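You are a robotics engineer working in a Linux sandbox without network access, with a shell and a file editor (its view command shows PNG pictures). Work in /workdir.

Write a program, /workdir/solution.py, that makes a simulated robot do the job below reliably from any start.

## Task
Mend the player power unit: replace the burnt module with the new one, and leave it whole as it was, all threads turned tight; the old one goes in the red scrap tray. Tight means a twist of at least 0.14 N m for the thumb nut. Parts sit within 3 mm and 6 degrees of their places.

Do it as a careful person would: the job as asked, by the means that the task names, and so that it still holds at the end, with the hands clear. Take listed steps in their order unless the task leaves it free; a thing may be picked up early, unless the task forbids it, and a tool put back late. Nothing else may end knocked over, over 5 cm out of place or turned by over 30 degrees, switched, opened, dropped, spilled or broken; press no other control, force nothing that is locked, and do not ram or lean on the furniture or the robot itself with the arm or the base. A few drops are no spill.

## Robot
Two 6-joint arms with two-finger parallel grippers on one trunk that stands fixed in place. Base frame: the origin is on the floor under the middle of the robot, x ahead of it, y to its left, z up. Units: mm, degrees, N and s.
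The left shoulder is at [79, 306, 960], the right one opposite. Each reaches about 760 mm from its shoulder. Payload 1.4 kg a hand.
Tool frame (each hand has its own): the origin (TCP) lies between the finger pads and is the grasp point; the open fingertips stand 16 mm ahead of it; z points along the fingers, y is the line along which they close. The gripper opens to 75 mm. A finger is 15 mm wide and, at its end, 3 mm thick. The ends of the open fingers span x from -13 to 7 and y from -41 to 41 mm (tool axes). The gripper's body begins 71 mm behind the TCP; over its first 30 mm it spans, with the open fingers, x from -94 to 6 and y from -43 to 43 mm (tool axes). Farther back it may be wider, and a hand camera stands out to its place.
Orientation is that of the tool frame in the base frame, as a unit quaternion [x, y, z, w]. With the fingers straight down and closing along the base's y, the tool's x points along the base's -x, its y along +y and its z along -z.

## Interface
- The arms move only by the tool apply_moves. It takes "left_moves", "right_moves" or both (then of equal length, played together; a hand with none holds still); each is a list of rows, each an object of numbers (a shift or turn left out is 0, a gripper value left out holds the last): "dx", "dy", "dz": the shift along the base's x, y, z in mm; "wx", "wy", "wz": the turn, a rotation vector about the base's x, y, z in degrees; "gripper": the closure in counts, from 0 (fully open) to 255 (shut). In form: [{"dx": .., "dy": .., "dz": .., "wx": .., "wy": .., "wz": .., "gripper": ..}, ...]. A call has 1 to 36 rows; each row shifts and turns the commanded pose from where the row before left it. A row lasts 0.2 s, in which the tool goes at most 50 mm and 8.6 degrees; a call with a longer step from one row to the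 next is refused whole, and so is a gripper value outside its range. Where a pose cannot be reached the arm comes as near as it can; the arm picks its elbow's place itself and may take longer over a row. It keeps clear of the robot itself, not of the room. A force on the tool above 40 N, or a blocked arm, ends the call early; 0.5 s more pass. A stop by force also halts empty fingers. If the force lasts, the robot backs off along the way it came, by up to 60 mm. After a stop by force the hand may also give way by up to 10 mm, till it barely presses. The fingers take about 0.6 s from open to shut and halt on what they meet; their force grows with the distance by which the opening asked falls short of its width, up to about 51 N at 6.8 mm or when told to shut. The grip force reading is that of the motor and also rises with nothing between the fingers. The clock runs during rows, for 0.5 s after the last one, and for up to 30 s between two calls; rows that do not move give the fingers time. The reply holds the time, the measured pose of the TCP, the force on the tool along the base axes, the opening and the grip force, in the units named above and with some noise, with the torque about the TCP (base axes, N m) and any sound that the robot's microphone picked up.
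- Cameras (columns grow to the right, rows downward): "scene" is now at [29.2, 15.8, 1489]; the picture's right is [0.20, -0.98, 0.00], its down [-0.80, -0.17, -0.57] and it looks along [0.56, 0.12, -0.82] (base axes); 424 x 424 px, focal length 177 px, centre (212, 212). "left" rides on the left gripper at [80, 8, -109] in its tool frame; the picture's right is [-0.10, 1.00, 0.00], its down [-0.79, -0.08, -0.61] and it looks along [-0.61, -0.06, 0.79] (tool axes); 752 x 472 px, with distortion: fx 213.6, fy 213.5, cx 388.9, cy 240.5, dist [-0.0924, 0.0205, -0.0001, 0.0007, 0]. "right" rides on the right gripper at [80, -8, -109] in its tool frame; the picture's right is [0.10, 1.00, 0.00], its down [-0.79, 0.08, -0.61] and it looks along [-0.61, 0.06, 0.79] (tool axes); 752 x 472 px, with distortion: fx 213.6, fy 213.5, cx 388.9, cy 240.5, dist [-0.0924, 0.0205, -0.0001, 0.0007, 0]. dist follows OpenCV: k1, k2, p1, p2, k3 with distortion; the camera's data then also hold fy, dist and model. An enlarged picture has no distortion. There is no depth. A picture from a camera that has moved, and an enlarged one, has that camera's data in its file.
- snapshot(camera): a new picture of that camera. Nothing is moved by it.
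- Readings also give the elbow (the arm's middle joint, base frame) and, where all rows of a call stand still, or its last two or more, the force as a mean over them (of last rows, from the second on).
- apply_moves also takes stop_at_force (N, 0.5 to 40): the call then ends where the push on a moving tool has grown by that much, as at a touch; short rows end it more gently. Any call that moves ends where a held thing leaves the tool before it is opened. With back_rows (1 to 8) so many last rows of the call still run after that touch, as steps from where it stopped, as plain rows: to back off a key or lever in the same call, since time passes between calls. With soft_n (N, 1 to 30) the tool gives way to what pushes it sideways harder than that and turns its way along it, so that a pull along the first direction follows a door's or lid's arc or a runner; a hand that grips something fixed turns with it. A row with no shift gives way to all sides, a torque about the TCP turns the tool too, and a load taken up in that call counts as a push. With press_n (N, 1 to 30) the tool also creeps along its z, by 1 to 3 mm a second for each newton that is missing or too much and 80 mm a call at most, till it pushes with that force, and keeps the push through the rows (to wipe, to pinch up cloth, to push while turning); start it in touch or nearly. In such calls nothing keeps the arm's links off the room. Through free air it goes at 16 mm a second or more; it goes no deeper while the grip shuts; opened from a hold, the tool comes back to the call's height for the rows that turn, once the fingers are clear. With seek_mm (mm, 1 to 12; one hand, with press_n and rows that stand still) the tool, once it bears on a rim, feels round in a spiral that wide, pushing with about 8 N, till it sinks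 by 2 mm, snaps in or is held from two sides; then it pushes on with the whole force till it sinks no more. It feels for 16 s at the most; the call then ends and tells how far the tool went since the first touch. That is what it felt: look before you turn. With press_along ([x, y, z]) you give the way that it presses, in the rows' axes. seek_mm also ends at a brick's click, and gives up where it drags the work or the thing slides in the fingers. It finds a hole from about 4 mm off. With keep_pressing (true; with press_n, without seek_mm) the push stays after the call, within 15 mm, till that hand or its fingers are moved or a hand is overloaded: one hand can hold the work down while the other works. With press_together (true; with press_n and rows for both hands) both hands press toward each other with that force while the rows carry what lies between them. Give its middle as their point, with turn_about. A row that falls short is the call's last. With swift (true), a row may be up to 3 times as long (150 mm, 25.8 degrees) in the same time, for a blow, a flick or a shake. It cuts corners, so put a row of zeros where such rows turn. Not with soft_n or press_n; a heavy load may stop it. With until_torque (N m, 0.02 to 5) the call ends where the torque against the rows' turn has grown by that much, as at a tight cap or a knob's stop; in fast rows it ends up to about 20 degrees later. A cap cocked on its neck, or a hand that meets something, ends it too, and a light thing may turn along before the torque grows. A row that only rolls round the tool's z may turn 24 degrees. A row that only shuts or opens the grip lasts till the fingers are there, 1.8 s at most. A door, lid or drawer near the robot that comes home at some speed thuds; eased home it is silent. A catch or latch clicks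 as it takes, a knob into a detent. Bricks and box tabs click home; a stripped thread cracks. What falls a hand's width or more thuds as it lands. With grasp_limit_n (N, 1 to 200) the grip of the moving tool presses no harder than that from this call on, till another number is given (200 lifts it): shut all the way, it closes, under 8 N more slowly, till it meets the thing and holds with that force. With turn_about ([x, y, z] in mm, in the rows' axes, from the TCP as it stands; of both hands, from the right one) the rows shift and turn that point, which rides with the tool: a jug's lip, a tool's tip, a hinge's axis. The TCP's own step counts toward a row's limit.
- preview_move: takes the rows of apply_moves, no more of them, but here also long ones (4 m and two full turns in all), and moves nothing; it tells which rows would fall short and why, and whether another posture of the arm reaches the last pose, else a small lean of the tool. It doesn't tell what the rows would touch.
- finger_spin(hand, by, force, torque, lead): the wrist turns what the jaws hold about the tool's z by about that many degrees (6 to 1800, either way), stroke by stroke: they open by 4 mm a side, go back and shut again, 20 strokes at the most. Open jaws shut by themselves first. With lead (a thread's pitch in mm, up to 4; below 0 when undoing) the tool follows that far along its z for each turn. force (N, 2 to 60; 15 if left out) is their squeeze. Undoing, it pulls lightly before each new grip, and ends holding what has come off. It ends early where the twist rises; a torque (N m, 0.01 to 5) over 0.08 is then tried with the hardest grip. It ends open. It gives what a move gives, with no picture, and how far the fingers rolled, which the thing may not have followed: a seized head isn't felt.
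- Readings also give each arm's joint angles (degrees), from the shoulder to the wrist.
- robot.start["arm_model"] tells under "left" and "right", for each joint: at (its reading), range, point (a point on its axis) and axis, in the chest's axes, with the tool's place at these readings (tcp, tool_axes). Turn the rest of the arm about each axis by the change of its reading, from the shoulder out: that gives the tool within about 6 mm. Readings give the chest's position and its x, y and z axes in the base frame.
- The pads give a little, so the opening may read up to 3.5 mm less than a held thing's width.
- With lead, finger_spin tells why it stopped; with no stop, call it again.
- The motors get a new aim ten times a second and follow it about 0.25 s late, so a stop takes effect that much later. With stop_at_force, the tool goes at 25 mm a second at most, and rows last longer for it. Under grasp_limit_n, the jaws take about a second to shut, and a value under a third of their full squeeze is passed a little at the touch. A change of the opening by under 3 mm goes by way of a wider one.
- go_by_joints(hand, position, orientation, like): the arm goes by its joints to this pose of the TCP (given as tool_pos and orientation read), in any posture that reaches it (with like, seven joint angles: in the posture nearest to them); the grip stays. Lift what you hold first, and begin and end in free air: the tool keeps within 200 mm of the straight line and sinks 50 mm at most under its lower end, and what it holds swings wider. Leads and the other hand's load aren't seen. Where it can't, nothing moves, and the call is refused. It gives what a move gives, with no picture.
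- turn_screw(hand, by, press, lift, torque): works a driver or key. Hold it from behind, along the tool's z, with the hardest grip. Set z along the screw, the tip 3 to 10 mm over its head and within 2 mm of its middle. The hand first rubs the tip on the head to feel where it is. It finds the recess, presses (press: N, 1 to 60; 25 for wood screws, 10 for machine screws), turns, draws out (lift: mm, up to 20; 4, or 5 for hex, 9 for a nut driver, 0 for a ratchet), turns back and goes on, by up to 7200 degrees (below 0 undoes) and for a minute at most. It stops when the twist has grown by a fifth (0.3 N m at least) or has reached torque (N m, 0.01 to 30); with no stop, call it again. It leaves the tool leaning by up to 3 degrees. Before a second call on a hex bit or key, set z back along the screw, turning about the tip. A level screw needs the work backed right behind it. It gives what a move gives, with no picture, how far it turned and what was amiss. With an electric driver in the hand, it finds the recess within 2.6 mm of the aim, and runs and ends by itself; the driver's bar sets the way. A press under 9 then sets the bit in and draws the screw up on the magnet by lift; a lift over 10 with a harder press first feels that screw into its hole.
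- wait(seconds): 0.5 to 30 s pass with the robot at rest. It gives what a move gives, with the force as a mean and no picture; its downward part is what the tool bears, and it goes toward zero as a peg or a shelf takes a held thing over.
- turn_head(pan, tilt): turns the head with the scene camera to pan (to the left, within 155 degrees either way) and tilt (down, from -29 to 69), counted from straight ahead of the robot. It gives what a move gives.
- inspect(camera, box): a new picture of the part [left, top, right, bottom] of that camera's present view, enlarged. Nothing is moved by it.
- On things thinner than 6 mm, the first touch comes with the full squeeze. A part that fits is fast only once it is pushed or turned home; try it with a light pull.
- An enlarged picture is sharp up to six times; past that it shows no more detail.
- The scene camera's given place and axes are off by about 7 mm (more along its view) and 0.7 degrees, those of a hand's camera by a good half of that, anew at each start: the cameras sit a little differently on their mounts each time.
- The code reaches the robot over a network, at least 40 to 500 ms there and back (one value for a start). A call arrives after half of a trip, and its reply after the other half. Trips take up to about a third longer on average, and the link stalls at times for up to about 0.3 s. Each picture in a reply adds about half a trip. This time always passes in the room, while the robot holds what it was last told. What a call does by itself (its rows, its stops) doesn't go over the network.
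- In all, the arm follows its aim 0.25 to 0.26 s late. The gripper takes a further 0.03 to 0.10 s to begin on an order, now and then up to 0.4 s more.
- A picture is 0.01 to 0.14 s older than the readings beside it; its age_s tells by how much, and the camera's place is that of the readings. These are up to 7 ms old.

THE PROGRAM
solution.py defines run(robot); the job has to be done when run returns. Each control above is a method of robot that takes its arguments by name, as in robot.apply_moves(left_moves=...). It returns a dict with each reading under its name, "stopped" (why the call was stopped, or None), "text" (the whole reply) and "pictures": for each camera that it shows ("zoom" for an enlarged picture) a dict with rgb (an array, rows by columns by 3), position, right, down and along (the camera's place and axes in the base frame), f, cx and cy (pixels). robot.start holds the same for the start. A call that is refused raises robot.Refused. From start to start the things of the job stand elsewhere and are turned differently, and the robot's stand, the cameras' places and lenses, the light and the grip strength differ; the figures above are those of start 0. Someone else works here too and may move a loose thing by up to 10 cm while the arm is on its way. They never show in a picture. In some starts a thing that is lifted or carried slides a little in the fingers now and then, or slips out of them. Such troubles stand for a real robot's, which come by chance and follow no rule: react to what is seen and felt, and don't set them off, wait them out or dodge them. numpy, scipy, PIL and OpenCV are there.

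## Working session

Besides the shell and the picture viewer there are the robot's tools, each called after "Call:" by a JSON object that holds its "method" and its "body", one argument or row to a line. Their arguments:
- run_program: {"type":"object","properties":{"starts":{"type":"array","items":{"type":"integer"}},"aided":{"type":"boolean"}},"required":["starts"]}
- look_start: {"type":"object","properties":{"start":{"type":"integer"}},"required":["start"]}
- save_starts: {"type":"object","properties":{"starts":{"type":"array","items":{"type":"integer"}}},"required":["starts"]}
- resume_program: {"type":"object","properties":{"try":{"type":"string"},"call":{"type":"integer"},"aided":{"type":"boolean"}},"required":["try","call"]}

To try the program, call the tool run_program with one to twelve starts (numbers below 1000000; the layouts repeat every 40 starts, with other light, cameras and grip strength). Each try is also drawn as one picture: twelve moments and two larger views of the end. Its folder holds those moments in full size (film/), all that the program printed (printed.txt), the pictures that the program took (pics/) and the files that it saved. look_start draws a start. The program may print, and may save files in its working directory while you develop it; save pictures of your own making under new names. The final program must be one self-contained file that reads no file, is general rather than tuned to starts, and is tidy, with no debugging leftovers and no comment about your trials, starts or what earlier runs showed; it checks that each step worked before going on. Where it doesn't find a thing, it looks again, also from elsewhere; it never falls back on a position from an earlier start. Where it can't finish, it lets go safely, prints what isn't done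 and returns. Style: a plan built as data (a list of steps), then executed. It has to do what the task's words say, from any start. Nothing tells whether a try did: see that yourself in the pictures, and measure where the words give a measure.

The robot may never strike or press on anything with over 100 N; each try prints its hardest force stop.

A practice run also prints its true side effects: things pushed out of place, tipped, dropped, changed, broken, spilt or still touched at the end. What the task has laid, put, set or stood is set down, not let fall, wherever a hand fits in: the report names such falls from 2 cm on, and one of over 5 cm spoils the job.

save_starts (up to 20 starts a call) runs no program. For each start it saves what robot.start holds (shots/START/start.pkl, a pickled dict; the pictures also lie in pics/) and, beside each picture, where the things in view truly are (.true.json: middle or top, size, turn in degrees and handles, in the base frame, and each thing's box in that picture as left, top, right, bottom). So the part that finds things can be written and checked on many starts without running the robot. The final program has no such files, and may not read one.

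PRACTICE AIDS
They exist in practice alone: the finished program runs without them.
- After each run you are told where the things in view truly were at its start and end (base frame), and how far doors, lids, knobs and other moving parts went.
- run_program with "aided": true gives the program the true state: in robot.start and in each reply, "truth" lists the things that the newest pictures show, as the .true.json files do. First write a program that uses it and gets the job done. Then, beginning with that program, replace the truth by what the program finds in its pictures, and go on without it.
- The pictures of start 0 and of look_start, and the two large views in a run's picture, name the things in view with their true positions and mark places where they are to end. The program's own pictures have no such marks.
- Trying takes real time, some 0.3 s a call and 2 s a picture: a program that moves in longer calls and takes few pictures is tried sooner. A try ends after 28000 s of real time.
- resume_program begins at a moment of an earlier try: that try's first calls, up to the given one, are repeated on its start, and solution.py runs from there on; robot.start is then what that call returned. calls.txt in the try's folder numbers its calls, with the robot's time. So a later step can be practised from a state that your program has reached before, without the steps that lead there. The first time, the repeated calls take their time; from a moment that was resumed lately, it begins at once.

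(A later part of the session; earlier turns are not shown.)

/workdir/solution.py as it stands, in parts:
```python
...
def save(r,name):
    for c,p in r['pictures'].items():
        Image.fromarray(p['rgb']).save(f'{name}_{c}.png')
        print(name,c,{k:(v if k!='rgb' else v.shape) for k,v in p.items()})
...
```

Call:
{"method": "run_program", "body": {
  "starts": [0],
  "aided": true
}}

```text
start 0: the program ran to its end; ended at 7 s after 10 calls; force stops 0; side effects: none; picture: runs/004_start0/film.png
truly, at the start (base frame, mm): power unit case middle [528.0, 250.0, 780.0], turned -125.0 degrees; vented cover middle [528.0, 250.0, 793.0], turned -125.0 degrees; new module middle [508.0, -144.0, 757.0], turned 54.0 degrees; thumb nut middle [572.0, 314.0, 809.0], turned -125.0 degrees; thumb nut middle [484.0, 185.0, 809.0], turned -125.0 degrees; red scrap tray top [507.0, 42.0, 754.0], turned 117.0 degrees; scrap tray middle [507.0, 42.0, 760.0], turned 117.0 degrees; parts pad middle [615.0, -105.0, 754.0], turned -90.0 degrees
truly, at the end (base frame, mm): power unit case middle [528.0, 250.0, 780.0], turned -125.0 degrees; vented cover middle [528.0, 250.0, 793.0], turned -125.0 degrees; new module middle [508.0, -144.0, 757.0], turned 54.0 degrees; thumb nut middle [572.0, 314.0, 809.0], turned -125.0 degrees; thumb nut middle [484.0, 185.0, 809.0], turned -125.0 degrees; red scrap tray top [507.0, 42.0, 754.0], turned 117.0 degrees; power unit leaflet middle [539.0, -425.0, 883.0], turned -90.0 degrees; scrap tray middle [507.0, 42.0, 760.0], turned 117.0 degrees; parts pad middle [615.0, -105.0, 754.0], turned -90.0 degrees
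'rgb': (424, 424, 3)}
t: 5.3
left_tool_pos: [329.5, 400.2, 1026.7]
left_orientation: [0.003, 1.0, 0.002, 0.001]
left_contact_force: [-0.7, -1.3, 0.3]
left_ft_torque: [0.04, -0.02, 0.01]
left_opening: 74.9
left_gripper_force: 0.0
left_joint angles: [-17.6, 13.4, 0.0, 78.8, 87.6, 90.2, -17.9]
left_elbow: [142.3, 324.3, 1218.8]
left hand out of reach, approached as far as the arm can: row 4 (row 4: joint 4 at its end (1 is at the shoulder); short by 7.0 mm and 0.0 degrees)
right_tool_pos: [275.8, -170.8, 1032.8]
right_orientation: [-0.002, 1.0, 0.0, 0.002]
right_contact_force: [1.5, 0.5, 0.6]
right_ft_torque: [0.0, 0.03, -0.01]
right_opening: 75.0
right_gripper_force: 0.1
right_joint angles: [26.5, 4.8, 0.0, 87.4, 87.6, 90.1, 26.3]
right_elbow: [95.9, -279.7, 1224.5]
left joints allow a turn about the tool's z of: [100.0, -140.0]
right joints allow a turn about the tool's z of: [60.0, 0.0]
chest position: [-0.1, 0.2, 960.0]
chest axes: [[1.0, 0.0, 0.0], [0.0, 1.0, 0.0], [0.0, 0.0, 1.0]]
head pan, tilt: [11.8, 55.0] dict_keys(['stopped', 'text', 't', 'left_tool_pos', 'left_orientation', 'left_contact_force', 'left_ft_torque', 'left_opening', 'left_gripper_force', 'left_joint angles', 'left_elbow', 'left hand out of reach, approached as far as the arm can', 'right_tool_pos', 'right_orientation', 'right_contact_force', 'right_ft_torque', 'right_opening', 'right_gripper_force', 'right_joint angles', 'right_elbow', "left joints allow a turn about the tool's z of", "right joints allow a turn about the tool's z of", 'chest position', 'chest axes', 'head pan, tilt', 'truth', 'pictures']) dict_keys([])
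g right {'position': array([ 194.9, -178.9, 1142.2]), 'right': array([-0.0981,  0.9952, -0.0014]), 'down': array([0.7854, 0.0783, 0.6139]), 'along': array([ 0.6111,  0.0591, -0.7893]), 'f': 213.6, 'cx': 388.9, 'cy': 240.5, 'fy': 213.5, 'dist': array([-0.0924,  0.0205, -0.0001,  0.0007,  0.    ]), 'model': 'radial', 'age_s': 0.022, 'rgb': (472, 752, 3)}
h scene {'position': array([  29.2,   15.8, 1489. ]), 'right': array([ 0.205 , -0.9788,  0.    ]), 'down': array([-0.8015, -0.1679, -0.5739]), 'along': array([ 0.5617,  0.1177, -0.8189]), 'f': 176.8, 'cx': 212.0, 'cy': 212.0, 'age_s': 0.045, 'rgb': (424, 424, 3)}
i zoom {'position': array([  29.2,   15.8, 1489. ]), 'right': array([ 0.205 , -0.9788,  0.    ]), 'down': array([-0.8015, -0.1679, -0.5739]), 'along': array([ 0.5617,  0.1177, -0.8189]), 'f': 535.4, 'cx': 218.1, 'cy': 218.1, 'age_s': 0.047, 'rgb': (424, 424, 3)}
```

```bash
cd /workdir; ls -R runs/004_start0; cat runs/004_start0/printed.txt | head -40 | cut -c1-900; cat runs/004_start0/calls.txt
```

```text
runs/004_start0:
a_zoom.png
b_zoom.png
c_zoom.png
calls.txt
d_zoom.png
e_zoom.png
f_zoom.png
film
film.png
g_right.png
h_scene.png
i_zoom.png
pics
printed.txt
solution.py

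runs/004_start0/film:
00_0s.png
01_0s.png
02_5s.png
03_5s.png
04_5s.png
05_5s.png
06_6s.png
07_6s.png
08_6s.png
09_6s.png
10_7s.png
11_7s.png

runs/004_start0/pics:
000_left.json
000_left.png
000_right.json
000_right.png
000_scene.json
000_scene.png
001_zoom.json
001_zoom.png
002_zoom.json
002_zoom.png
003_zoom.json
003_zoom.png
004_zoom.json
004_zoom.png
005_zoom.json
005_zoom.png
006_zoom.json
006_zoom.png
009_right.json
009_right.png
010_scene.json
010_scene.png
011_zoom.json
011_zoom.png
dict_keys(['stopped', 'text', 't', 'left_tool_pos', 'left_orientation', 'left_contact_force', 'left_ft_torque', 'left_opening', 'left_gripper_force', 'left_joint angles', 'left_elbow', 'right_tool_pos', 'right_orientation', 'right_contact_force', 'right_ft_torque', 'right_opening', 'right_gripper_force', 'right_joint angles', 'right_elbow', 'chest position', 'chest axes', 'head pan, tilt', 'truth', 'pictures', 'arm_model'])
[{'name': 'power unit case', 'centre': [528.0, 250.0, 780.0], 'size': [176.0, 92.0, 61.0], 'yaw': -125.0, 'tilt': 0, 'foot_top_z': [750.0, 811.0]}, {'name': 'vented cover', 'centre': [528.0, 250.0, 793.0], 'size': [176.0, 98.0, 54.0], 'yaw': -125.0, 'tilt': 0, 'foot_top_z': [766.0, 820.0]}, {'name': 'new module', 'centre': [508.0, -144.0, 757.0], 'size': [32.0, 20.0, 14.0], 'yaw': 54.0, 'tilt': 0, 'foot_top_z': [750.0, 764.0]}, {'name': 'thumb nut', 'centre': [572.0, 314.0, 809.0], 'size': [22.0, 21.0, 14.0], 'yaw': -125.0, 'tilt': 0, 'foot_top_z': [802.0, 816.0]}, {'name': 'thumb nut', 'centre': [484.0, 185.0, 809.0], 'size': [22.0, 21.0, 14.0], 'yaw': -125.0, 'tilt': 0, 'foot_top_z': [802.0, 816.0]}, {'name': 'red scrap tray', 'top': [507.0, 42.0, 754.0], 'size': [88.0, 78.0], 'yaw': 117.0}, {'name': 'scrap tray', 'centre': [507.0, 42.0, 760.0], 'size': [100.0,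 90.0, 20.0], 'yaw': 117.
['Refused', '_answer', '_n', 'start']
a zoom {'position': array([ 191.4,  -20.7, 1084.5]), 'right': array([-1.015e-01,  9.949e-01,  4.000e-04]), 'down': array([0.7888, 0.0802, 0.6094]), 'along': array([ 0.6063,  0.0622, -0.7928]), 'f': 349.6, 'cx': 806.0, 'cy': 73.5, 'age_s': 0.022, 'rgb': (472, 752, 3)}
1.64 times; it has an f, cx and cy of its own
b zoom {'position': array([ 191.4,  -20.7, 1084.5]), 'right': array([-1.015e-01,  9.949e-01,  4.000e-04]), 'down': array([0.7888, 0.0802, 0.6094]), 'along': array([ 0.6063,  0.0622, -0.7928]), 'f': 752.2, 'cx': 1592.2, 'cy': 79.9, 'age_s': 0.051, 'rgb': (472, 752, 3)}
c zoom {'position': array([ 191.4,  -20.7, 1084.5]), 'right': array([-1.015e-01,  9.949e-01,  4.000e-04]), 'down': array([0.7888, 0.0802, 0.6094]), 'along': array([ 0.6063,  0.0622, -0.7928]), 'f': 751.0, 'cx': 1101.0, 'cy': 80.2, 'age_s': 0.036, 'rgb': (472, 752, 3)}
d zoom {'position': array([ 191.4,  -20.7, 1084.5]), 'right': array([-1.015e-01,  9.949e-01,  4.000e-04]), 'down': array([0.7888, 0.0802, 0.6094]), 'along': array([ 0.6063,  0.0622, -0.7928]), 'f': 633.9, 'cx': 1399.9, 'cy': -187.5, 'age_s': 0.031, 'rgb': (472, 752, 3)}
e zoom {'position': array([ 191.4,  -20.7, 1084.5]), 'right': array([-1.015e-01,  9.949e-01,  4.000e-04]), 'down': array([0.7888, 0.0802, 0.6094]), 'along': array([ 0.6063,  0.0622, -0.7928]), 'f': 625.3, 'cx': 1013.4, 'cy': -181.9, 'age_s': 0.046, 'rgb': (472, 752, 3)}
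f zoom {'position': array([  29.2,   15.8, 1489. ]), 'right': array([ 0.205 , -0.9788,  0.    ]), 'down': array([-0.8015, -0.1679, -0.5739]), 'along': array([ 0.5617,  0.1177, -0.8189]), 'f': 1070.8, 'cx': 345.3, 'cy': 254.4, 'age_s': 0.029, 'rgb': (424, 424, 3)}
t: 5.3
left_tool_pos: [329.5, 400.2, 1026.7]
left_orientation: [0.003, 1.0, 0.002, 0.001]
left_contact_force: [-0.7, -1.3, 0.3]
left_ft_torque: [0.04, -0.02, 0.01]
left_opening: 74.9
left_gripper_force: 0.0
left_joint angles: [-17.6, 13.4, 0.0, 78.8, 87.6, 90.2, -17.9]
left_elbow: [142.3, 324.3, 1218.8]
left hand out of reach, approached as far as the arm can: row 4 (row 4: joint 4 at its end (1 is at the shoulder); short by 7.0 mm and 0.0 degrees)
right_tool_pos: [275.8, -170.8, 1032.8]
right_orientation: [-0.002, 1.0, 0.0, 0.002]
right_contact_force: [1.5, 0.5, 0.6]
right_ft_torque: [0.0, 0.03, -0.01]
right_opening: 75.0
right_gripper_force: 0.1
right_joint angles: [26.5, 4.8, 0.0, 87.4, 87.6, 90.1, 26.3]
right_elbow: [95.9, -279.7, 1224.5]
left joints allow a turn about the tool's z of: [100.0, -140.0]
right joints allow a turn about the tool's z of: [60.0, 0.0]
chest position: [-0.1, 0.2, 960.0]
chest axes: [[1.0, 0.0, 0.0], [0.0, 1.0, 0.0], [0.0, 0.0, 1.0]]
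head pan, tilt: [11.8, 55.0] dict_keys(['stopped', 'text', 't', 'left_tool_pos', 'left_orientation', 'left_contact_force', 'left_ft_torque', 'left_opening', 'left_gripper_force', 'left_joint angles', 'left_elbow', 'left hand out of reach, approached as far as the arm can', 'right_tool_pos', 'right_orientation', 'right_contact_force', 'right_ft_torque', 'right_opening', 'right_gripper_force', 'right_joint angles', 'right_elbow', "left joints allow a turn about the tool's z of", "right joints allow a turn about the tool's z of", 'chest position', 'chest axes', 'head pan, tilt', 'truth', 'pictures']) dict_keys([])
g right {'position': array([ 194.9, -178.9, 1142.2]), 'right': array([-0.0981,  0.9952, -0.0014]), 'down': array([0.7854, 0.0783, 0.6139]), 'along': array([ 0.6111,  0.0591, -0.7893]), 'f': 213.6, 'cx': 388.9, 'cy': 240.5, 'fy': 213.5, 'dist': array([-0.0924,  0.0205, -0.0001,  0.0007,  0.    ]), 'model': 'radial', 'age_s': 0.022, 'rgb': (472, 752, 3)}
h scene {'position': array([  29.2,   15.8, 1489. ]), 'right': array([ 0.205 , -0.9788,  0.    ]), 'down': array([-0.8015, -0.1679, -0.5739]), 'along': array([ 0.5617,  0.1177, -0.8189]), 'f': 176.8, 'cx': 212.0, 'cy': 212.0, 'age_s': 0.045, 'rgb': (424, 424, 3)}
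i zoom {'position': array([  29.2,   15.8, 1489. ]), 'right': array([ 0.205 , -0.9788,  0.    ]), 'down': array([-0.8015, -0.1679, -0.5739]), 'along': array([ 0.5617,  0.1177, -0.8189]), 'f': 535.4, 'cx': 218.1, 'cy': 218.1, 'age_s': 0.047, 'rgb': (424, 424, 3)}
1 0.2 s inspect
2 0.8 s inspect
3 1.4 s inspect
4 2.1 s inspect
5 2.7 s inspect
6 3.4 s inspect
7 5.3 s apply_moves
8 5.7 s snapshot
9 6.4 s snapshot
10 7.0 s inspect
```

View /workdir/runs/004_start0/film.png

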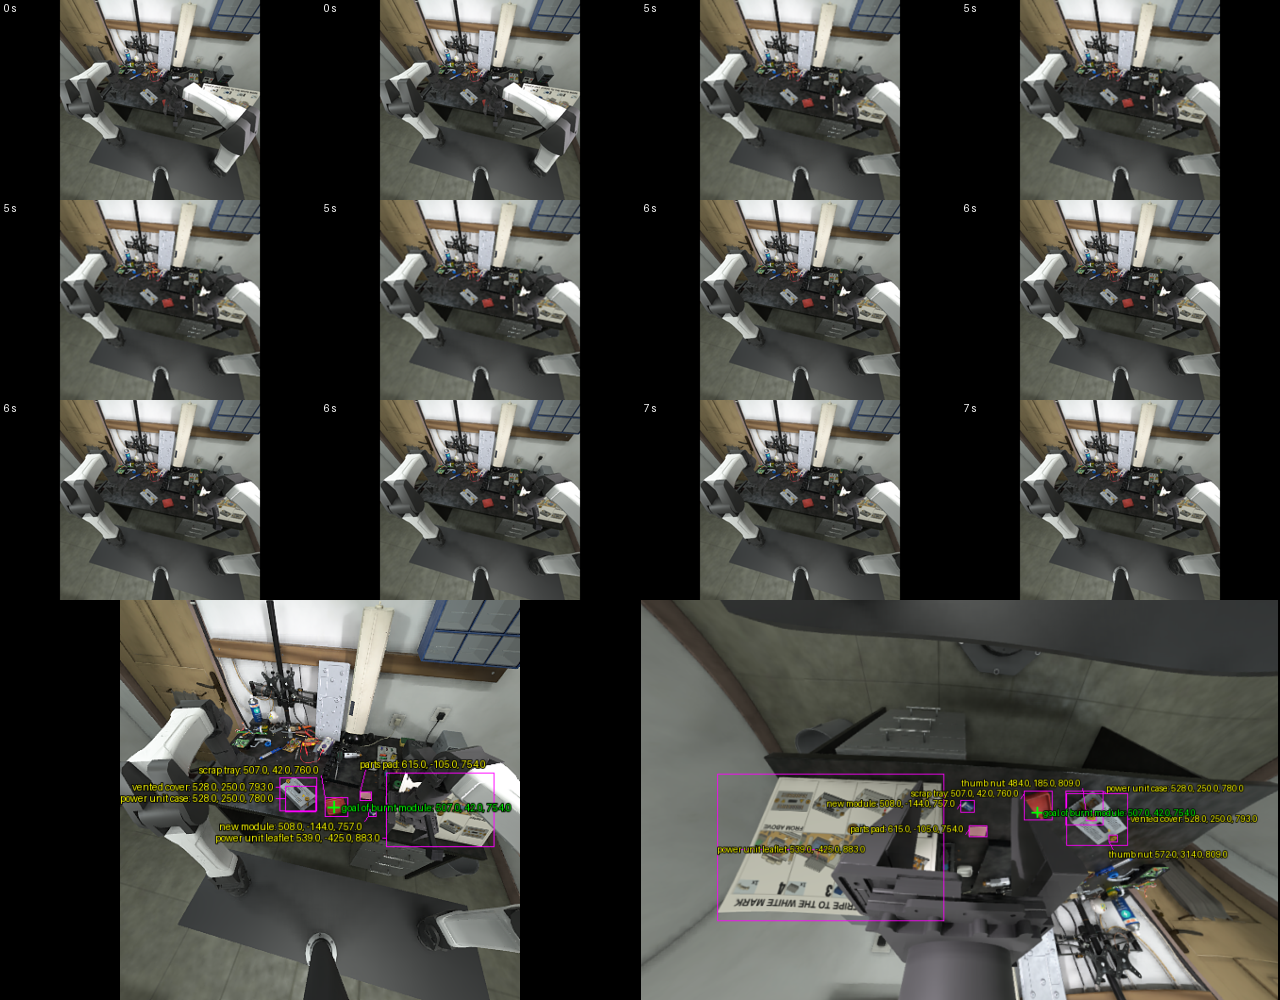

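```bash
cd /workdir; python3 -c "
from PIL import Image
d='runs/004_start0/'
im=Image.new('RGB',(1504,944))
for i,n in enumerate(['a_zoom','g_right']):
    im.paste(Image.open(d+n+'.png').rotate(180),(752*i,0))
im.paste(Image.open(d+'f_zoom.png'),(0,472))
im.paste(Image.open(d+'i_zoom.png'),(752,472))
im.save('v.png')"
```

```text
(no output)
```

View /workdir/v.png

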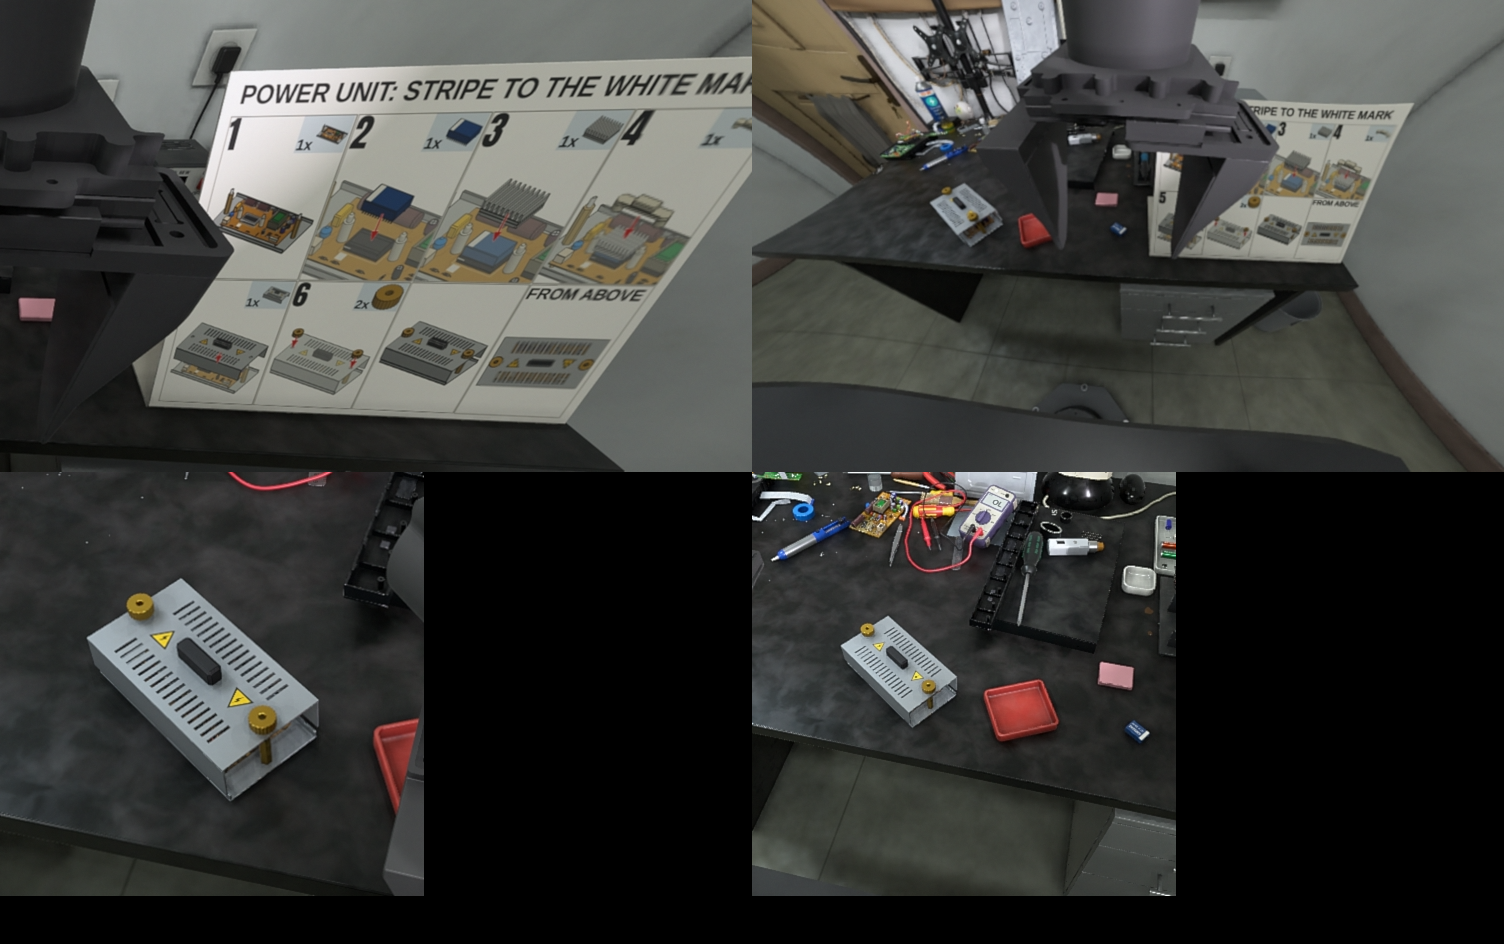

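```bash
cd /workdir; cat > solution.py <<'E'
import numpy as np
from PIL import Image
def save(r,name):
    for c,p in r['pictures'].items():
        Image.fromarray(p['rgb']).save(f'{name}.png')
def run(robot):
    r=robot.apply_moves(right_moves=[dict(dx=5,dy=-30,dz=0)]*8); print(r['text'])
    r=robot.snapshot(camera='right'); save(r,'g')
    p=r['pictures']['right']
    for j,(y0,y1) in enumerate([(150,260),(230,340),(310,420)]):
        for i,x0 in enumerate([20,150]):
            r=robot.inspect(camera='right',box=[x0,y0,x0+160,y1]); save(r,f'z{j}{i}')
    r=robot.apply_moves(right_moves=[dict(dx=0,dy=-30,dz=0)]*5); print(r['text'])
    r=robot.snapshot(camera='right'); save(r,'h')
    for j,(y0,y1) in enumerate([(150,260),(230,340)]):
        for i,x0 in enumerate([320,450]):
            r=robot.inspect(camera='right',box=[x0,y0,x0+160,y1]); save(r,f'y{j}{i}')
    r=robot.apply_moves(right_moves=[dict(dx=0,dy=40,dz=0)]*10); print(r['text'])
    r=robot.turn_head(pan=-40,tilt=45)
    r=robot.snapshot(camera='scene'); save(r,'s')
E
```

```text
(no output)
```

Call:
{"method": "run_program", "body": {
  "starts": [0]
}}

```text
start 0: the program ran to its end; ended at 18 s after 17 calls; force stops 0; side effects: none; picture: runs/005_start0/film.png
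truly, at the start (base frame, mm): power unit case middle [528.0, 250.0, 780.0], turned -125.0 degrees; vented cover middle [528.0, 250.0, 793.0], turned -125.0 degrees; new module middle [508.0, -144.0, 757.0], turned 54.0 degrees; thumb nut middle [572.0, 314.0, 809.0], turned -125.0 degrees; thumb nut middle [484.0, 185.0, 809.0], turned -125.0 degrees; red scrap tray top [507.0, 42.0, 754.0], turned 117.0 degrees; scrap tray middle [507.0, 42.0, 760.0], turned 117.0 degrees; parts pad middle [615.0, -105.0, 754.0], turned -90.0 degrees
truly, at the end (base frame, mm): power unit case middle [528.0, 250.0, 780.0], turned -125.0 degrees; vented cover middle [528.0, 250.0, 793.0], turned -125.0 degrees; new module middle [508.0, -144.0, 757.0], turned 54.0 degrees; thumb nut middle [572.0, 314.0, 809.0], turned -125.0 degrees; thumb nut middle [484.0, 185.0, 809.0], turned -125.0 degrees; red scrap tray top [507.0, 42.0, 754.0], turned 117.0 degrees; scrap tray middle [507.0, 42.0, 760.0], turned 117.0 degrees; parts pad middle [615.0, -105.0, 754.0], turned -90.0 degrees
t: 2.3
left_tool_pos: [331.0, 400.3, 974.7]
left_orientation: [0.003, 1.0, 0.001, -0.001]
left_contact_force: [0.4, 0.0, 0.3]
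left_ft_torque: [0.0, -0.04, 0.03]
left_opening: 74.9
left_gripper_force: 0.1
left_joint angles: [-17.5, 12.8, 0.0, 91.6, 75.7, 90.2, -17.9]
left_elbow: [133.8, 322.1, 1219.4]
right_tool_pos: [312.0, -253.2, 975.3]
right_orientation: [-0.001, 1.0, -0.002, -0.001]
right_contact_force: [1.4, 0.7, -0.1]
right_ft_torque: [0.04, 0.0, -0.01]
right_opening: 75.0
right_gripper_force: 0.1
right_joint angles: [9.2, 6.1, 0.0, 99.2, 74.8, 90.3, 9.1]
right_elbow: [108.0, -292.4, 1220.9]
right joints allow a turn about the tool's z of: [110.0, -130.0]
chest position: [-0.1, 0.2, 960.0]
chest axes: [[1.0, 0.0, 0.0], [0.0, 1.0, 0.0], [0.0, 0.0, 1.0]]
head pan, tilt: [11.8, 55.0]
t: 9.0
left_tool_pos: [331.0, 400.4, 974.7]
left_orientation: [0.003, 1.0, 0.001, -0.001]
left_contact_force: [-0.1, 0.7, -0.1]
left_ft_torque: [-0.03, -0.01, -0.01]
left_opening: 74.9
left_gripper_force: 0.0
left_joint angles: [-17.5, 12.8, 0.0, 91.6, 75.7, 90.2, -17.9]
left_elbow: [133.8, 322.1, 1219.4]
right_tool_pos: [311.3, -402.6, 976.3]
right_orientation: [-0.001, 1.0, -0.006, -0.002]
right_contact_force: [-0.5, 0.3, 0.2]
right_ft_torque: [-0.04, -0.04, -0.02]
right_opening: 75.0
right_gripper_force: 0.1
right_joint angles: [-18.8, 8.9, 0.0, 95.9, 75.3, 90.7, -18.9]
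right_elbow: [115.8, -319.8, 1221.9]
right joints allow a turn about the tool's z of: [140.0, -100.0]
chest position: [-0.1, 0.2, 960.0]
chest axes: [[1.0, 0.0, 0.0], [0.0, 1.0, 0.0], [0.0, 0.0, 1.0]]
head pan, tilt: [11.8, 55.0]
t: 15.2
left_tool_pos: [331.0, 400.4, 974.7]
left_orientation: [0.003, 1.0, 0.001, -0.001]
left_contact_force: [-0.3, -0.5, -0.4]
left_ft_torque: [-0.03, -0.01, 0.03]
left_opening: 74.9
left_gripper_force: 0.0
left_joint angles: [-17.5, 12.8, 0.0, 91.6, 75.7, 90.2, -17.9]
left_elbow: [133.8, 322.1, 1219.4]
right_tool_pos: [310.5, -4.3, 975.4]
right_orientation: [-0.003, 1.0, 0.003, -0.002]
right_contact_force: [-1.4, -2.0, -1.6]
right_ft_torque: [-0.01, 0.0, -0.02]
right_opening: 75.0
right_gripper_force: 0.0
right_joint angles: [45.0, 34.0, 0.0, 61.4, 84.6, 89.7, 44.7]
right_elbow: [181.7, -181.3, 1179.4]
right joints allow a turn about the tool's z of: [70.0, -170.0]
chest position: [-0.1, 0.2, 960.0]
chest axes: [[1.0, 0.0, 0.0], [0.0, 1.0, 0.0], [0.0, 0.0, 1.0]]
head pan, tilt: [11.8, 55.0]
```

```bash
cd /workdir; cat > mont.py <<'E'
import sys
from PIL import Image, ImageDraw
# usage: mont.py out cols rot scale files...
out,cols,rot,sc=sys.argv[1],int(sys.argv[2]),int(sys.argv[3]),float(sys.argv[4])
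fs=sys.argv[5:]
ims=[]
for f in fs:
    im=Image.open(f).convert('RGB')
    if rot and im.size[0]!=im.size[1]: im=im.rotate(rot)
    im=im.resize((int(im.size[0]*sc),int(im.size[1]*sc)),Image.LANCZOS)
    ImageDraw.Draw(im).text((3,3),'/'.join(f.split('/')[-3:])[-40:],fill=(255,255,0))
    ims.append(im)
w=max(i.size[0] for i in ims);h=max(i.size[1] for i in ims)
rows=(len(ims)+cols-1)//cols
M=Image.new('RGB',(w*cols,h*rows))
for k,im in enumerate(ims): M.paste(im,(w*(k%cols),h*(k//cols)))
M.save(out)
E
d=runs/005_start0; python3 mont.py v.png 2 180 1 $d/z11.png $d/z10.png $d/y11.png $d/y10.png
```

```text
(no output)
```

View /workdir/v.png

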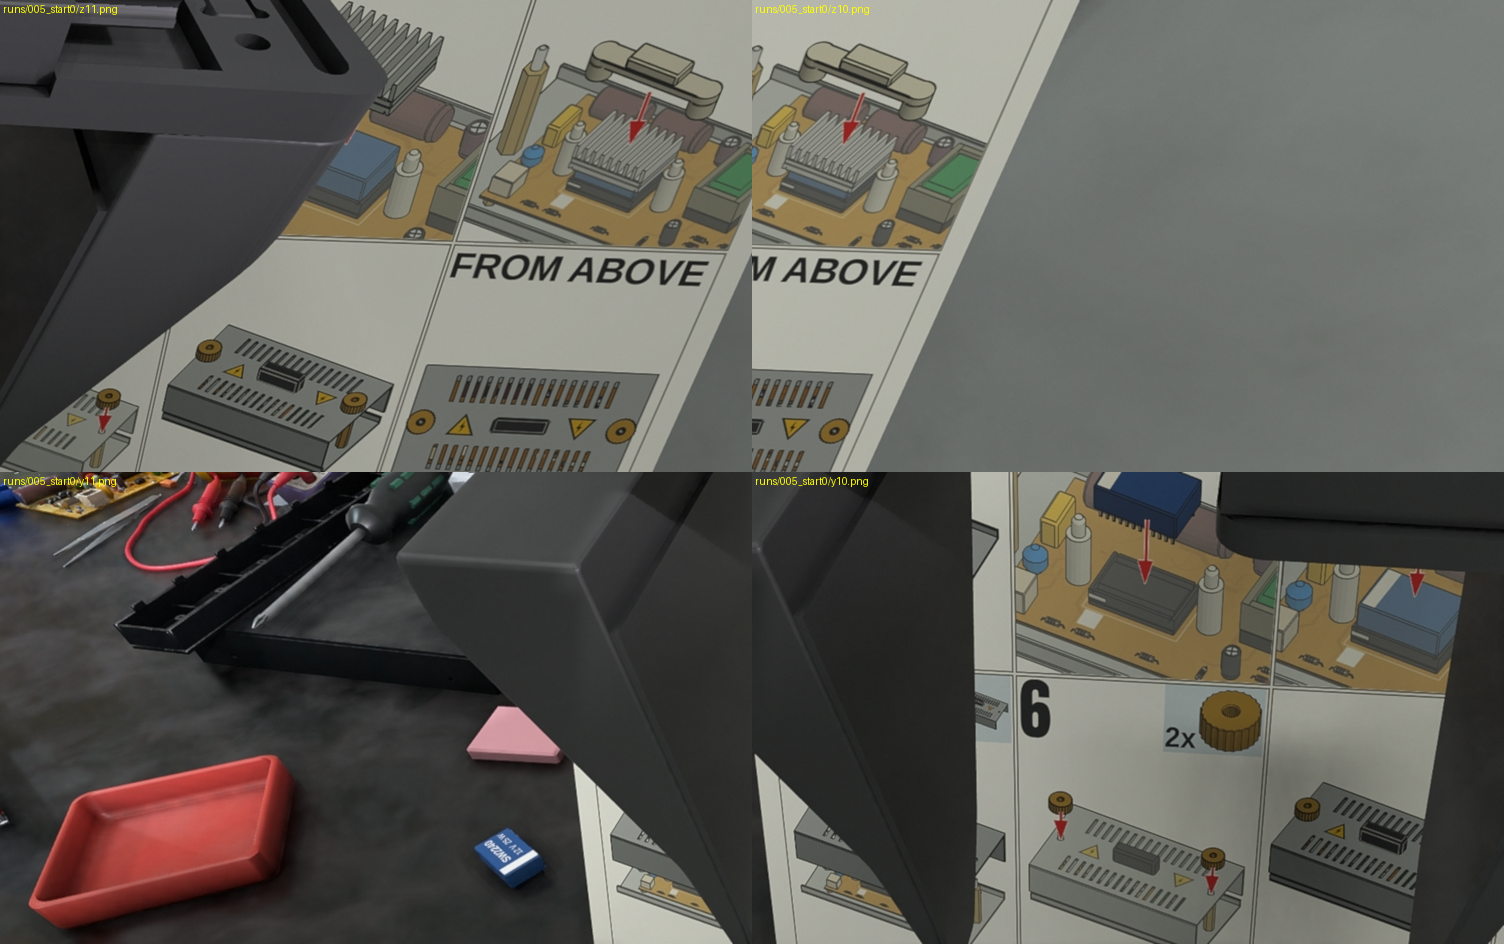

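```bash
cd /workdir; d=runs/005_start0; python3 mont.py v.png 2 180 1 $d/z21.png $d/g.png $d/h.png $d/y00.png
```

```text
(no output)
```

View /workdir/v.png

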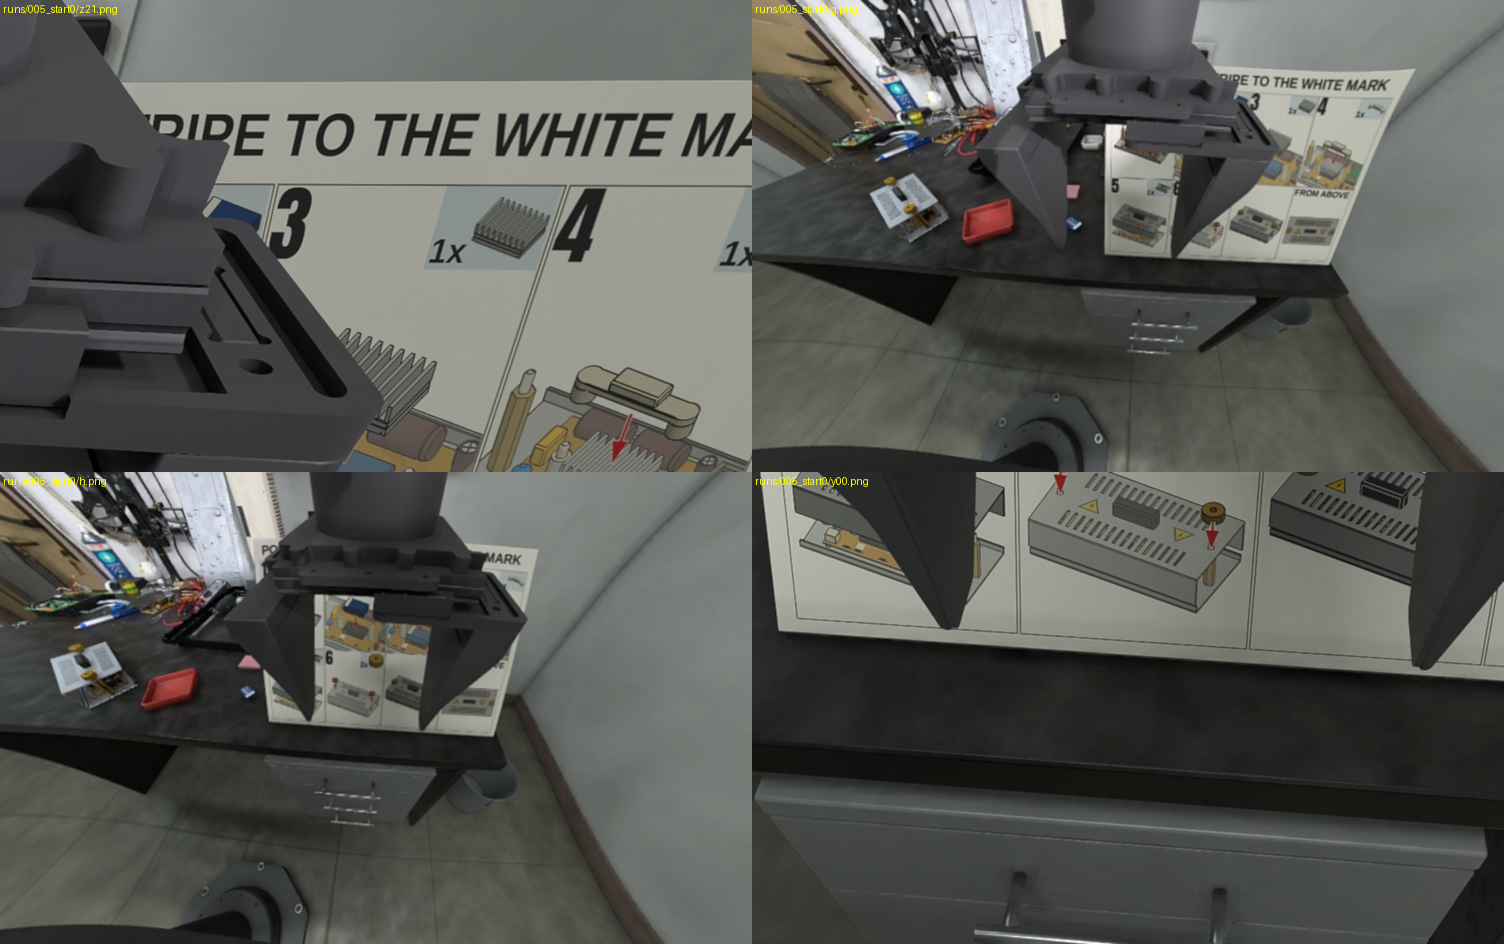

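```bash
mkdir -p /workdir/dev; cd /workdir/dev; cat > kin.py <<'E'
import numpy as np
from scipy.spatial.transform import Rotation as Rot
def rot(v): return Rot.from_rotvec(np.radians(v)).as_matrix()
def rvec(R): return np.degrees(Rot.from_matrix(R).as_rotvec())
def pose(R=None,p=(0,0,0)):
    T=np.eye(4)
    if R is not None: T[:3,:3]=R
    T[:3,3]=p
    return T
DOWN=np.diag([-1.,1,-1])
def down(yaw): return rot([0,0,yaw])@DOWN
class Kin:
    J=[0,1,3,4,5,6]
    def __init__(s,start,hand):
        m=start['arm_model'][hand]; J=s.J
        c=np.array(start['chest position']); 
        s.at=np.array(m['at'])[J]; s.rng=np.array(m['range'])[J]
        s.pt=np.array(m['point'])[J]+c; s.ax=np.array(m['axis'])[J]; s.ax/=np.linalg.norm(s.ax,axis=1)[:,None]
        u,_,vt=np.linalg.svd(np.array(m['tool_axes']).T)
        s.T0=pose(u@vt,np.array(m['tcp'])+c)
    def chain(s,q):
        T=np.eye(4); P=[];A=[]
        for a,p,d in zip(s.ax,s.pt,np.radians(q-s.at)):
            P.append(T[:3,:3]@p+T[:3,3]); A.append(T[:3,:3]@a)
            K=np.array([[0,-a[2],a[1]],[a[2],0,-a[0]],[-a[1],a[0],0]])
            R=np.eye(3)+np.sin(d)*K+(1-np.cos(d))*K@K
            T=T@pose(R,p-R@p)
        return T@s.T0,np.array(P),np.array(A)
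    def fk(s,q): return s.chain(q)[0]
    def ik(s,T,q0=None):
        q=np.array(s.at if q0 is None else q0,float)
        for _ in range(60):
            F,P,A=s.chain(q)
            e=np.r_[T[:3,3]-F[:3,3],np.radians(rvec(T[:3,:3]@F[:3,:3].T))*200]
            if np.abs(e).max()<.05: break
            Jm=np.vstack([np.cross(A,F[:3,3]-P).T,A.T*200])
            d=np.degrees(np.linalg.solve(Jm.T@Jm+100*np.eye(6),Jm.T@e))
            d*=min(1,25/np.abs(d).max())
            q=np.clip(q+d,s.rng[:,0],s.rng[:,1])
        return q,np.linalg.norm(e)
E
cat > t1.py <<'E'
from kin import *
import pickle
st=pickle.load(open('../shots/0/start.pkl','rb'))
k=Kin(st,'left')
print(np.round(k.fk(np.array([0,0,90,90,90,0.])),1)); print(np.round(k.chain(np.array([0,0,90,90,90,0.]))[1],1))
for z in (760,810,860,910,960):
  for yaw in (0,45,90,110):
    ok=[]
    for r in range(150,620,5):
        q,e=k.ik(pose(down(yaw),(60+r,300,z)),[0,30,80,70,90,yaw])
        if e<1: ok.append(r)
    print(z,yaw,ok[0],ok[-1],np.round(k.ik(pose(down(yaw),(60+ok[-1],300,z)),[0,30,80,70,90,yaw])[0]))
E
python3 t1.py
```

```text
[[-1.0000e+00  0.0000e+00  0.0000e+00  2.8090e+02]
 [ 0.0000e+00  1.0000e+00  0.0000e+00  3.0020e+02]
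 [-0.0000e+00  0.0000e+00 -1.0000e+00  1.0437e+03]
 [ 0.0000e+00  0.0000e+00  0.0000e+00  1.0000e+00]]
[[  59.9  300.2  919.1]
 [  79.9  300.2  960. ]
 [  79.9  300.2 1224. ]
 [ 324.9  300.1 1284. ]
 [ 364.4  300.2 1210. ]
 [ 324.9  300.1 1174.7]]
760 0 150 490 [ 0. 83. 19. 78. 90.  0.]
760 45 150 500 [-3. 80. 25. 75. 90. 42.]
760 90 150 530 [-5. 80. 26. 75. 90. 85.]
760 110 150 545 [ -4.  79.  26.  74.  90. 106.]
810 0 150 485 [ 0. 80. 14. 86. 90.  0.]
810 45 150 495 [-3. 76. 22. 82. 90. 42.]
810 90 150 525 [-5. 76. 22. 82. 90. 85.]
810 110 150 540 [ -4.  75.  23.  82.  90. 106.]
860 0 150 470 [ 0. 68. 25. 86. 90.  0.]
860 45 150 480 [-3. 67. 29. 84. 90. 42.]
860 90 150 510 [-5. 66. 29. 84. 90. 85.]
860 110 150 525 [ -5.  66.  30.  84.  90. 105.]
910 0 150 445 [ 0. 57. 36. 87. 90.  0.]
910 45 150 455 [-4. 56. 38. 86. 90. 41.]
910 90 150 485 [-5. 56. 38. 86. 90. 85.]
910 110 150 505 [ -5.  58.  33.  88.  90. 105.]
960 0 150 405 [ 0. 43. 49. 87. 90.  0.]
960 45 150 415 [-4. 43. 50. 87. 90. 41.]
960 90 150 445 [-6. 43. 50. 87. 90. 84.]
960 110 150 465 [ -5.  45.  47.  88.  90. 105.]
```

```bash
cd /workdir/dev; cat > lay.py <<'E'
import json,glob,numpy as np
def layout(s):
    th={}
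    for f in sorted(glob.glob(f'/workdir/shots/{s}/pics/*.true.json')):
        for t in json.load(open(f))['things']: th[t['name']]=t
    return th
if __name__=='__main__':
  L=np.array([60,300]);R=np.array([60,-300])
  for s in range(40):
    th=layout(s); c=th['power unit case']; y=np.radians(c['yaw']); ex=np.array([np.cos(y),np.sin(y)]); ey=np.array([-ex[1],ex[0]]); c0=np.array(c['centre'][:2])
    pts={'nL':c0-78*ex,'nR':c0+78*ex,'sock':c0-20*ex-6*ey,'new':np.array(th['new module']['centre'][:2]),'tray':np.array(th['scrap tray']['centre'][:2])}
    print(s,c['yaw'],' '.join(f"{k} {np.linalg.norm(p-L):.0f}/{np.linalg.norm(p-R):.0f}" for k,p in pts.items()), 'modz',th['new module']['centre'][2],th['new module']['tilt'], 'head',round(np.degrees(np.arctan2(*(c0-L)[::-1]))))
E
python3 lay.py
```

```text
0 -125.0 nL 513/800 nR 438/645 sock 476/742 new 631/474 tray 516/563 modz 757.0 0 head -6
1 -71.0 nL 330/594 nR 440/511 sock 363/555 new 590/458 tray 484/384 modz 757.0 0 head -26
2 -77.0 nL 431/515 nR 554/451 sock 471/481 new 620/448 tray 620/338 modz 757.0 0 head -39
3 -81.0 nL 429/595 nR 526/511 sock 457/555 new 587/634 tray 605/464 modz 757.0 0 head -30
4 -123.0 nL 478/663 nR 454/511 sock 457/605 new 694/529 tray 591/442 modz 757.0 0 head -24
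5 -99.0 nL 358/619 nR 403/482 sock 362/564 new 585/484 tray 461/397 modz 757.0 0 head -26
6 -107.0 nL 462/665 nR 479/528 sock 456/610 new 668/504 tray 570/418 modz 757.0 0 head -23
7 -108.0 nL 477/631 nR 505/498 sock 476/577 new 569/684 tray 605/464 modz 757.0 0 head -29
8 -102.0 nL 440/676 nR 463/542 sock 436/622 new 570/641 tray 534/442 modz 757.0 0 head -21
9 -120.0 nL 515/613 nR 521/470 sock 506/557 new 768/516 tray 648/387 modz 757.0 0 head -32
10 -73.0 nL 356/578 nR 468/497 sock 390/539 new 563/516 tray 514/406 modz 757.0 0 head -30
11 -88.0 nL 453/540 nR 552/452 sock 482/498 new 635/419 tray 578/353 modz 757.0 0 head -38
12 -131.0 nL 486/650 nR 447/495 sock 460/592 new 568/422 tray 648/387 modz 757.0 0 head -26
13 -116.0 nL 518/726 nR 497/580 sock 499/669 new 651/545 tray 571/485 modz 757.0 0 head -18
14 -69.0 nL 313/596 nR 425/514 sock 346/557 new 414/424 tray 468/359 modz 757.0 0 head -26
15 -112.0 nL 468/844 nR 397/691 sock 431/786 new 562/502 tray 428/560 modz 763.0 24 head 5
16 -113.0 nL 526/634 nR 546/500 sock 522/580 new 681/581 tray 652/485 modz 757.0 0 head -30
17 -113.0 nL 436/602 nR 458/458 sock 432/546 new 540/443 tray 608/400 modz 757.0 0 head -31
18 -52.0 nL 356/654 nR 481/620 sock 396/631 new 484/546 tray 525/489 modz 757.0 0 head -15
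19 -108.0 nL 518/829 nR 478/685 sock 492/773 new 492/567 tray 571/485 modz 757.0 0 head -3
20 -71.0 nL 421/623 nR 529/560 sock 454/590 new 643/386 tray 588/444 modz 757.0 0 head -25
21 -58.0 nL 388/682 nR 498/636 sock 421/655 new 555/614 tray 510/478 modz 757.0 0 head -14
22 -44.0 nL 407/546 nR 558/560 sock 461/540 new 596/500 tray 608/400 modz 757.0 0 head -30
23 -39.0 nL 360/638 nR 503/642 sock 410/629 new 635/509 tray 534/442 modz 757.0 0 head -16
24 -90.0 nL 405/660 nR 460/543 sock 414/610 new 479/494 tray 570/418 modz 757.0 0 head -21
25 -83.0 nL 388/544 nR 494/450 sock 420/501 new 726/485 tray 607/370 modz 760.0 90 head -36
26 -58.0 nL 400/594 nR 532/563 sock 444/572 new 623/556 tray 562/431 modz 757.0 0 head -26
27 -70.0 nL 370/760 nR 425/668 sock 379/719 new 434/598 tray 475/429 modz 757.0 0 head -1
28 -68.0 nL 341/709 nR 417/622 sock 358/669 new 521/554 tray 517/398 modz 757.0 0 head -8
29 -78.0 nL 374/615 nR 467/523 sock 399/573 new 652/497 tray 518/438 modz 760.0 90 head -25
30 -98.0 nL 487/601 nR 551/492 sock 501/554 new 553/371 tray 648/387 modz 757.0 0 head -32
31 -61.0 nL 330/498 nR 474/448 sock 380/469 new 571/470 tray 551/307 modz 757.0 0 head -39
32 -98.0 nL 378/626 nR 425/494 sock 383/572 new 588/463 tray 480/396 modz 762.0 26 head -26
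33 -75.0 nL 482/620 nR 587/563 sock 514/589 new 705/591 tray 641/448 modz 766.0 0 head -28
34 -88.0 nL 475/661 nR 542/563 sock 489/617 new 660/666 tray 609/530 modz 757.0 0 head -24
35 -73.0 nL 344/697 nR 415/601 sock 359/654 new 529/370 tray 422/477 modz 757.0 0 head -10
36 -80.0 nL 447/744 nR 501/647 sock 456/701 new 626/712 tray 610/575 modz 757.0 0 head -10
37 -107.0 nL 448/731 nR 437/588 sock 432/675 new 661/499 tray 607/564 modz 757.0 0 head -13
38 -89.0 nL 386/631 nR 452/516 sock 399/582 new 587/452 tray 500/399 modz 757.0 0 head -24
39 -117.0 nL 386/655 nR 372/501 sock 367/597 new 478/513 tray 500/399 modz 757.0 0 head -22
```

```bash
cd /workdir/dev; cat > dl.py <<'E'
"""dev helpers for exploring"""
import numpy as np, pickle, cv2
from kin import *
class Dev:
    def __init__(s,robot):
        s.r=robot; s.last=robot.start; s.n=0; s.truth={}
        s.upd(robot.start)
    def upd(s,r):
        if 'left_tool_pos' in r: s.last=r
        if r.get('truth'): s.tr=r['truth']
        return r
    def T(s,h,r=None):
        r=r or s.last
        return pose(Rot.from_quat(r[h+'_orientation']).as_matrix(),r[h+'_tool_pos'])
    def brief(s,h,tag=''):
        r=s.last; T=s.T(h)
        print(tag,'t',r['t'],h,r[h+'_tool_pos'],'rv',np.round(rvec(T[:3,:3]@DOWN),1),'F',r[h+'_contact_force'],'M',r[h+'_ft_torque'],'op',r[h+'_opening'],r[h+'_gripper_force'],'stop',r['stopped'],
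          [l for l in r['text'].split('\n') if not l.startswith(('t:','left_','right_','chest','head pan','left joints','right joints'))])
    def rel(s,h,d=(0,0,0),w=(0,0,0),n=None,g=None,step=30,hold=0,**k):
        d=np.array(d,float);w=np.array(w,float)
        n=n or max(1,int(np.ceil(max(np.linalg.norm(d)/step,np.linalg.norm(w)/8))))
        row=dict(zip(('dx','dy','dz','wx','wy','wz'),map(float,np.r_[d,w]/n)))
        if g is not None: row['gripper']=g
        return s.upd(s.r.apply_moves(**{h+'_moves':[row]*n+[{'dx':0}]*hold},**k))
    def go(s,h,p,R=None,**k):
        T=s.T(h)
        return s.rel(h,np.array(p)-T[:3,3],rvec(R@T[:3,:3].T) if R is not None else (0,0,0),**k)
    def grip(s,h,g,**k):
        return s.upd(s.r.apply_moves(**{h+'_moves':[{'gripper':g}]},**k))
    def keep(s,r,name):
        s.upd(r); p=list(r['pictures'].values())[0]
        pickle.dump(dict(pic=p,read={k:v for k,v in s.last.items() if k not in('pictures','truth')},truth=r.get('truth')),open(name+'.pkl','wb'))
        cv2.imwrite(name+'.png',p['rgb'][...,::-1]); return p
    def snap(s,cam,name): return s.keep(s.r.snapshot(camera=cam),name)
    def zoom(s,cam,box,name): return s.keep(s.r.inspect(camera=cam,box=[int(b) for b in box]),name)
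    def campose(s,h):
        sg=1 if h=='left' else -1
        R=np.array([[-.1*sg,1,0],[-.79,-.08*sg,-.61],[-.61,-.06*sg,.79]]).T
        u,_,vt=np.linalg.svd(R)
        return s.T(h)@pose(u@vt,(80,8*sg,-109))
    def zoom_at(s,h,p,half,name):
        C=s.campose(h); c=C[:3,:3].T@(np.array(p)-C[:3,3]); x=c[:2]/c[2]; r2=x@x
        uv=x*(1-.0924*r2+.0205*r2*r2)*213.6+[388.9,240.5]; a=max(40,half*213.6/c[2])
        return s.zoom(h,[max(0,uv[0]-a*1.59),max(0,uv[1]-a),min(752,uv[0]+a*1.59),min(472,uv[1]+a)],name)
    def thing(s,name): return [t for t in s.tr if t['name']==name]
E
cat > ../solution.py <<'E'
import sys; sys.path.insert(0,'/workdir/dev')
from dl import *
import time
def run(robot):
    d=Dev(robot); h='left'
    c=np.array([451,294,802.])
    t0=time.time()
    for i,(p,yaw,pitch) in enumerate([((430,294,930),20,0),((451,294,880),20,0),((470,294,900),20,30),((451,294,880),-30,0),((451,294,880),70,0),((451,294,880),105,0),((451,294,880),-70,0),((424,367,850),20,0),((477,221,850),20,0)]):
        R=rot([0,0,yaw])@rot([0,pitch,0])@DOWN
        d.go(h,p,R); d.brief(h,str(i))
        d.snap(h,f'p{i}')
        if i<7: d.zoom_at(h,c,80,f'z{i}')
        else: d.zoom_at(h,[p[0],p[1],820],30,f'z{i}')
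    print(d.last['text'],d.tr)
    for i in range(6):
        d.rel(h,(0,0,.5)); d.brief(h)
    for i in range(6):
        d.rel(h,(0.5,0,0)); d.brief(h)
    d.grip(h,255); d.brief(h); d.zoom(h,[326,200,452,280],'shut')
    d.grip(h,128); d.brief(h); d.zoom(h,[326,200,452,280],'half')
E
```

```text
(no output)
```

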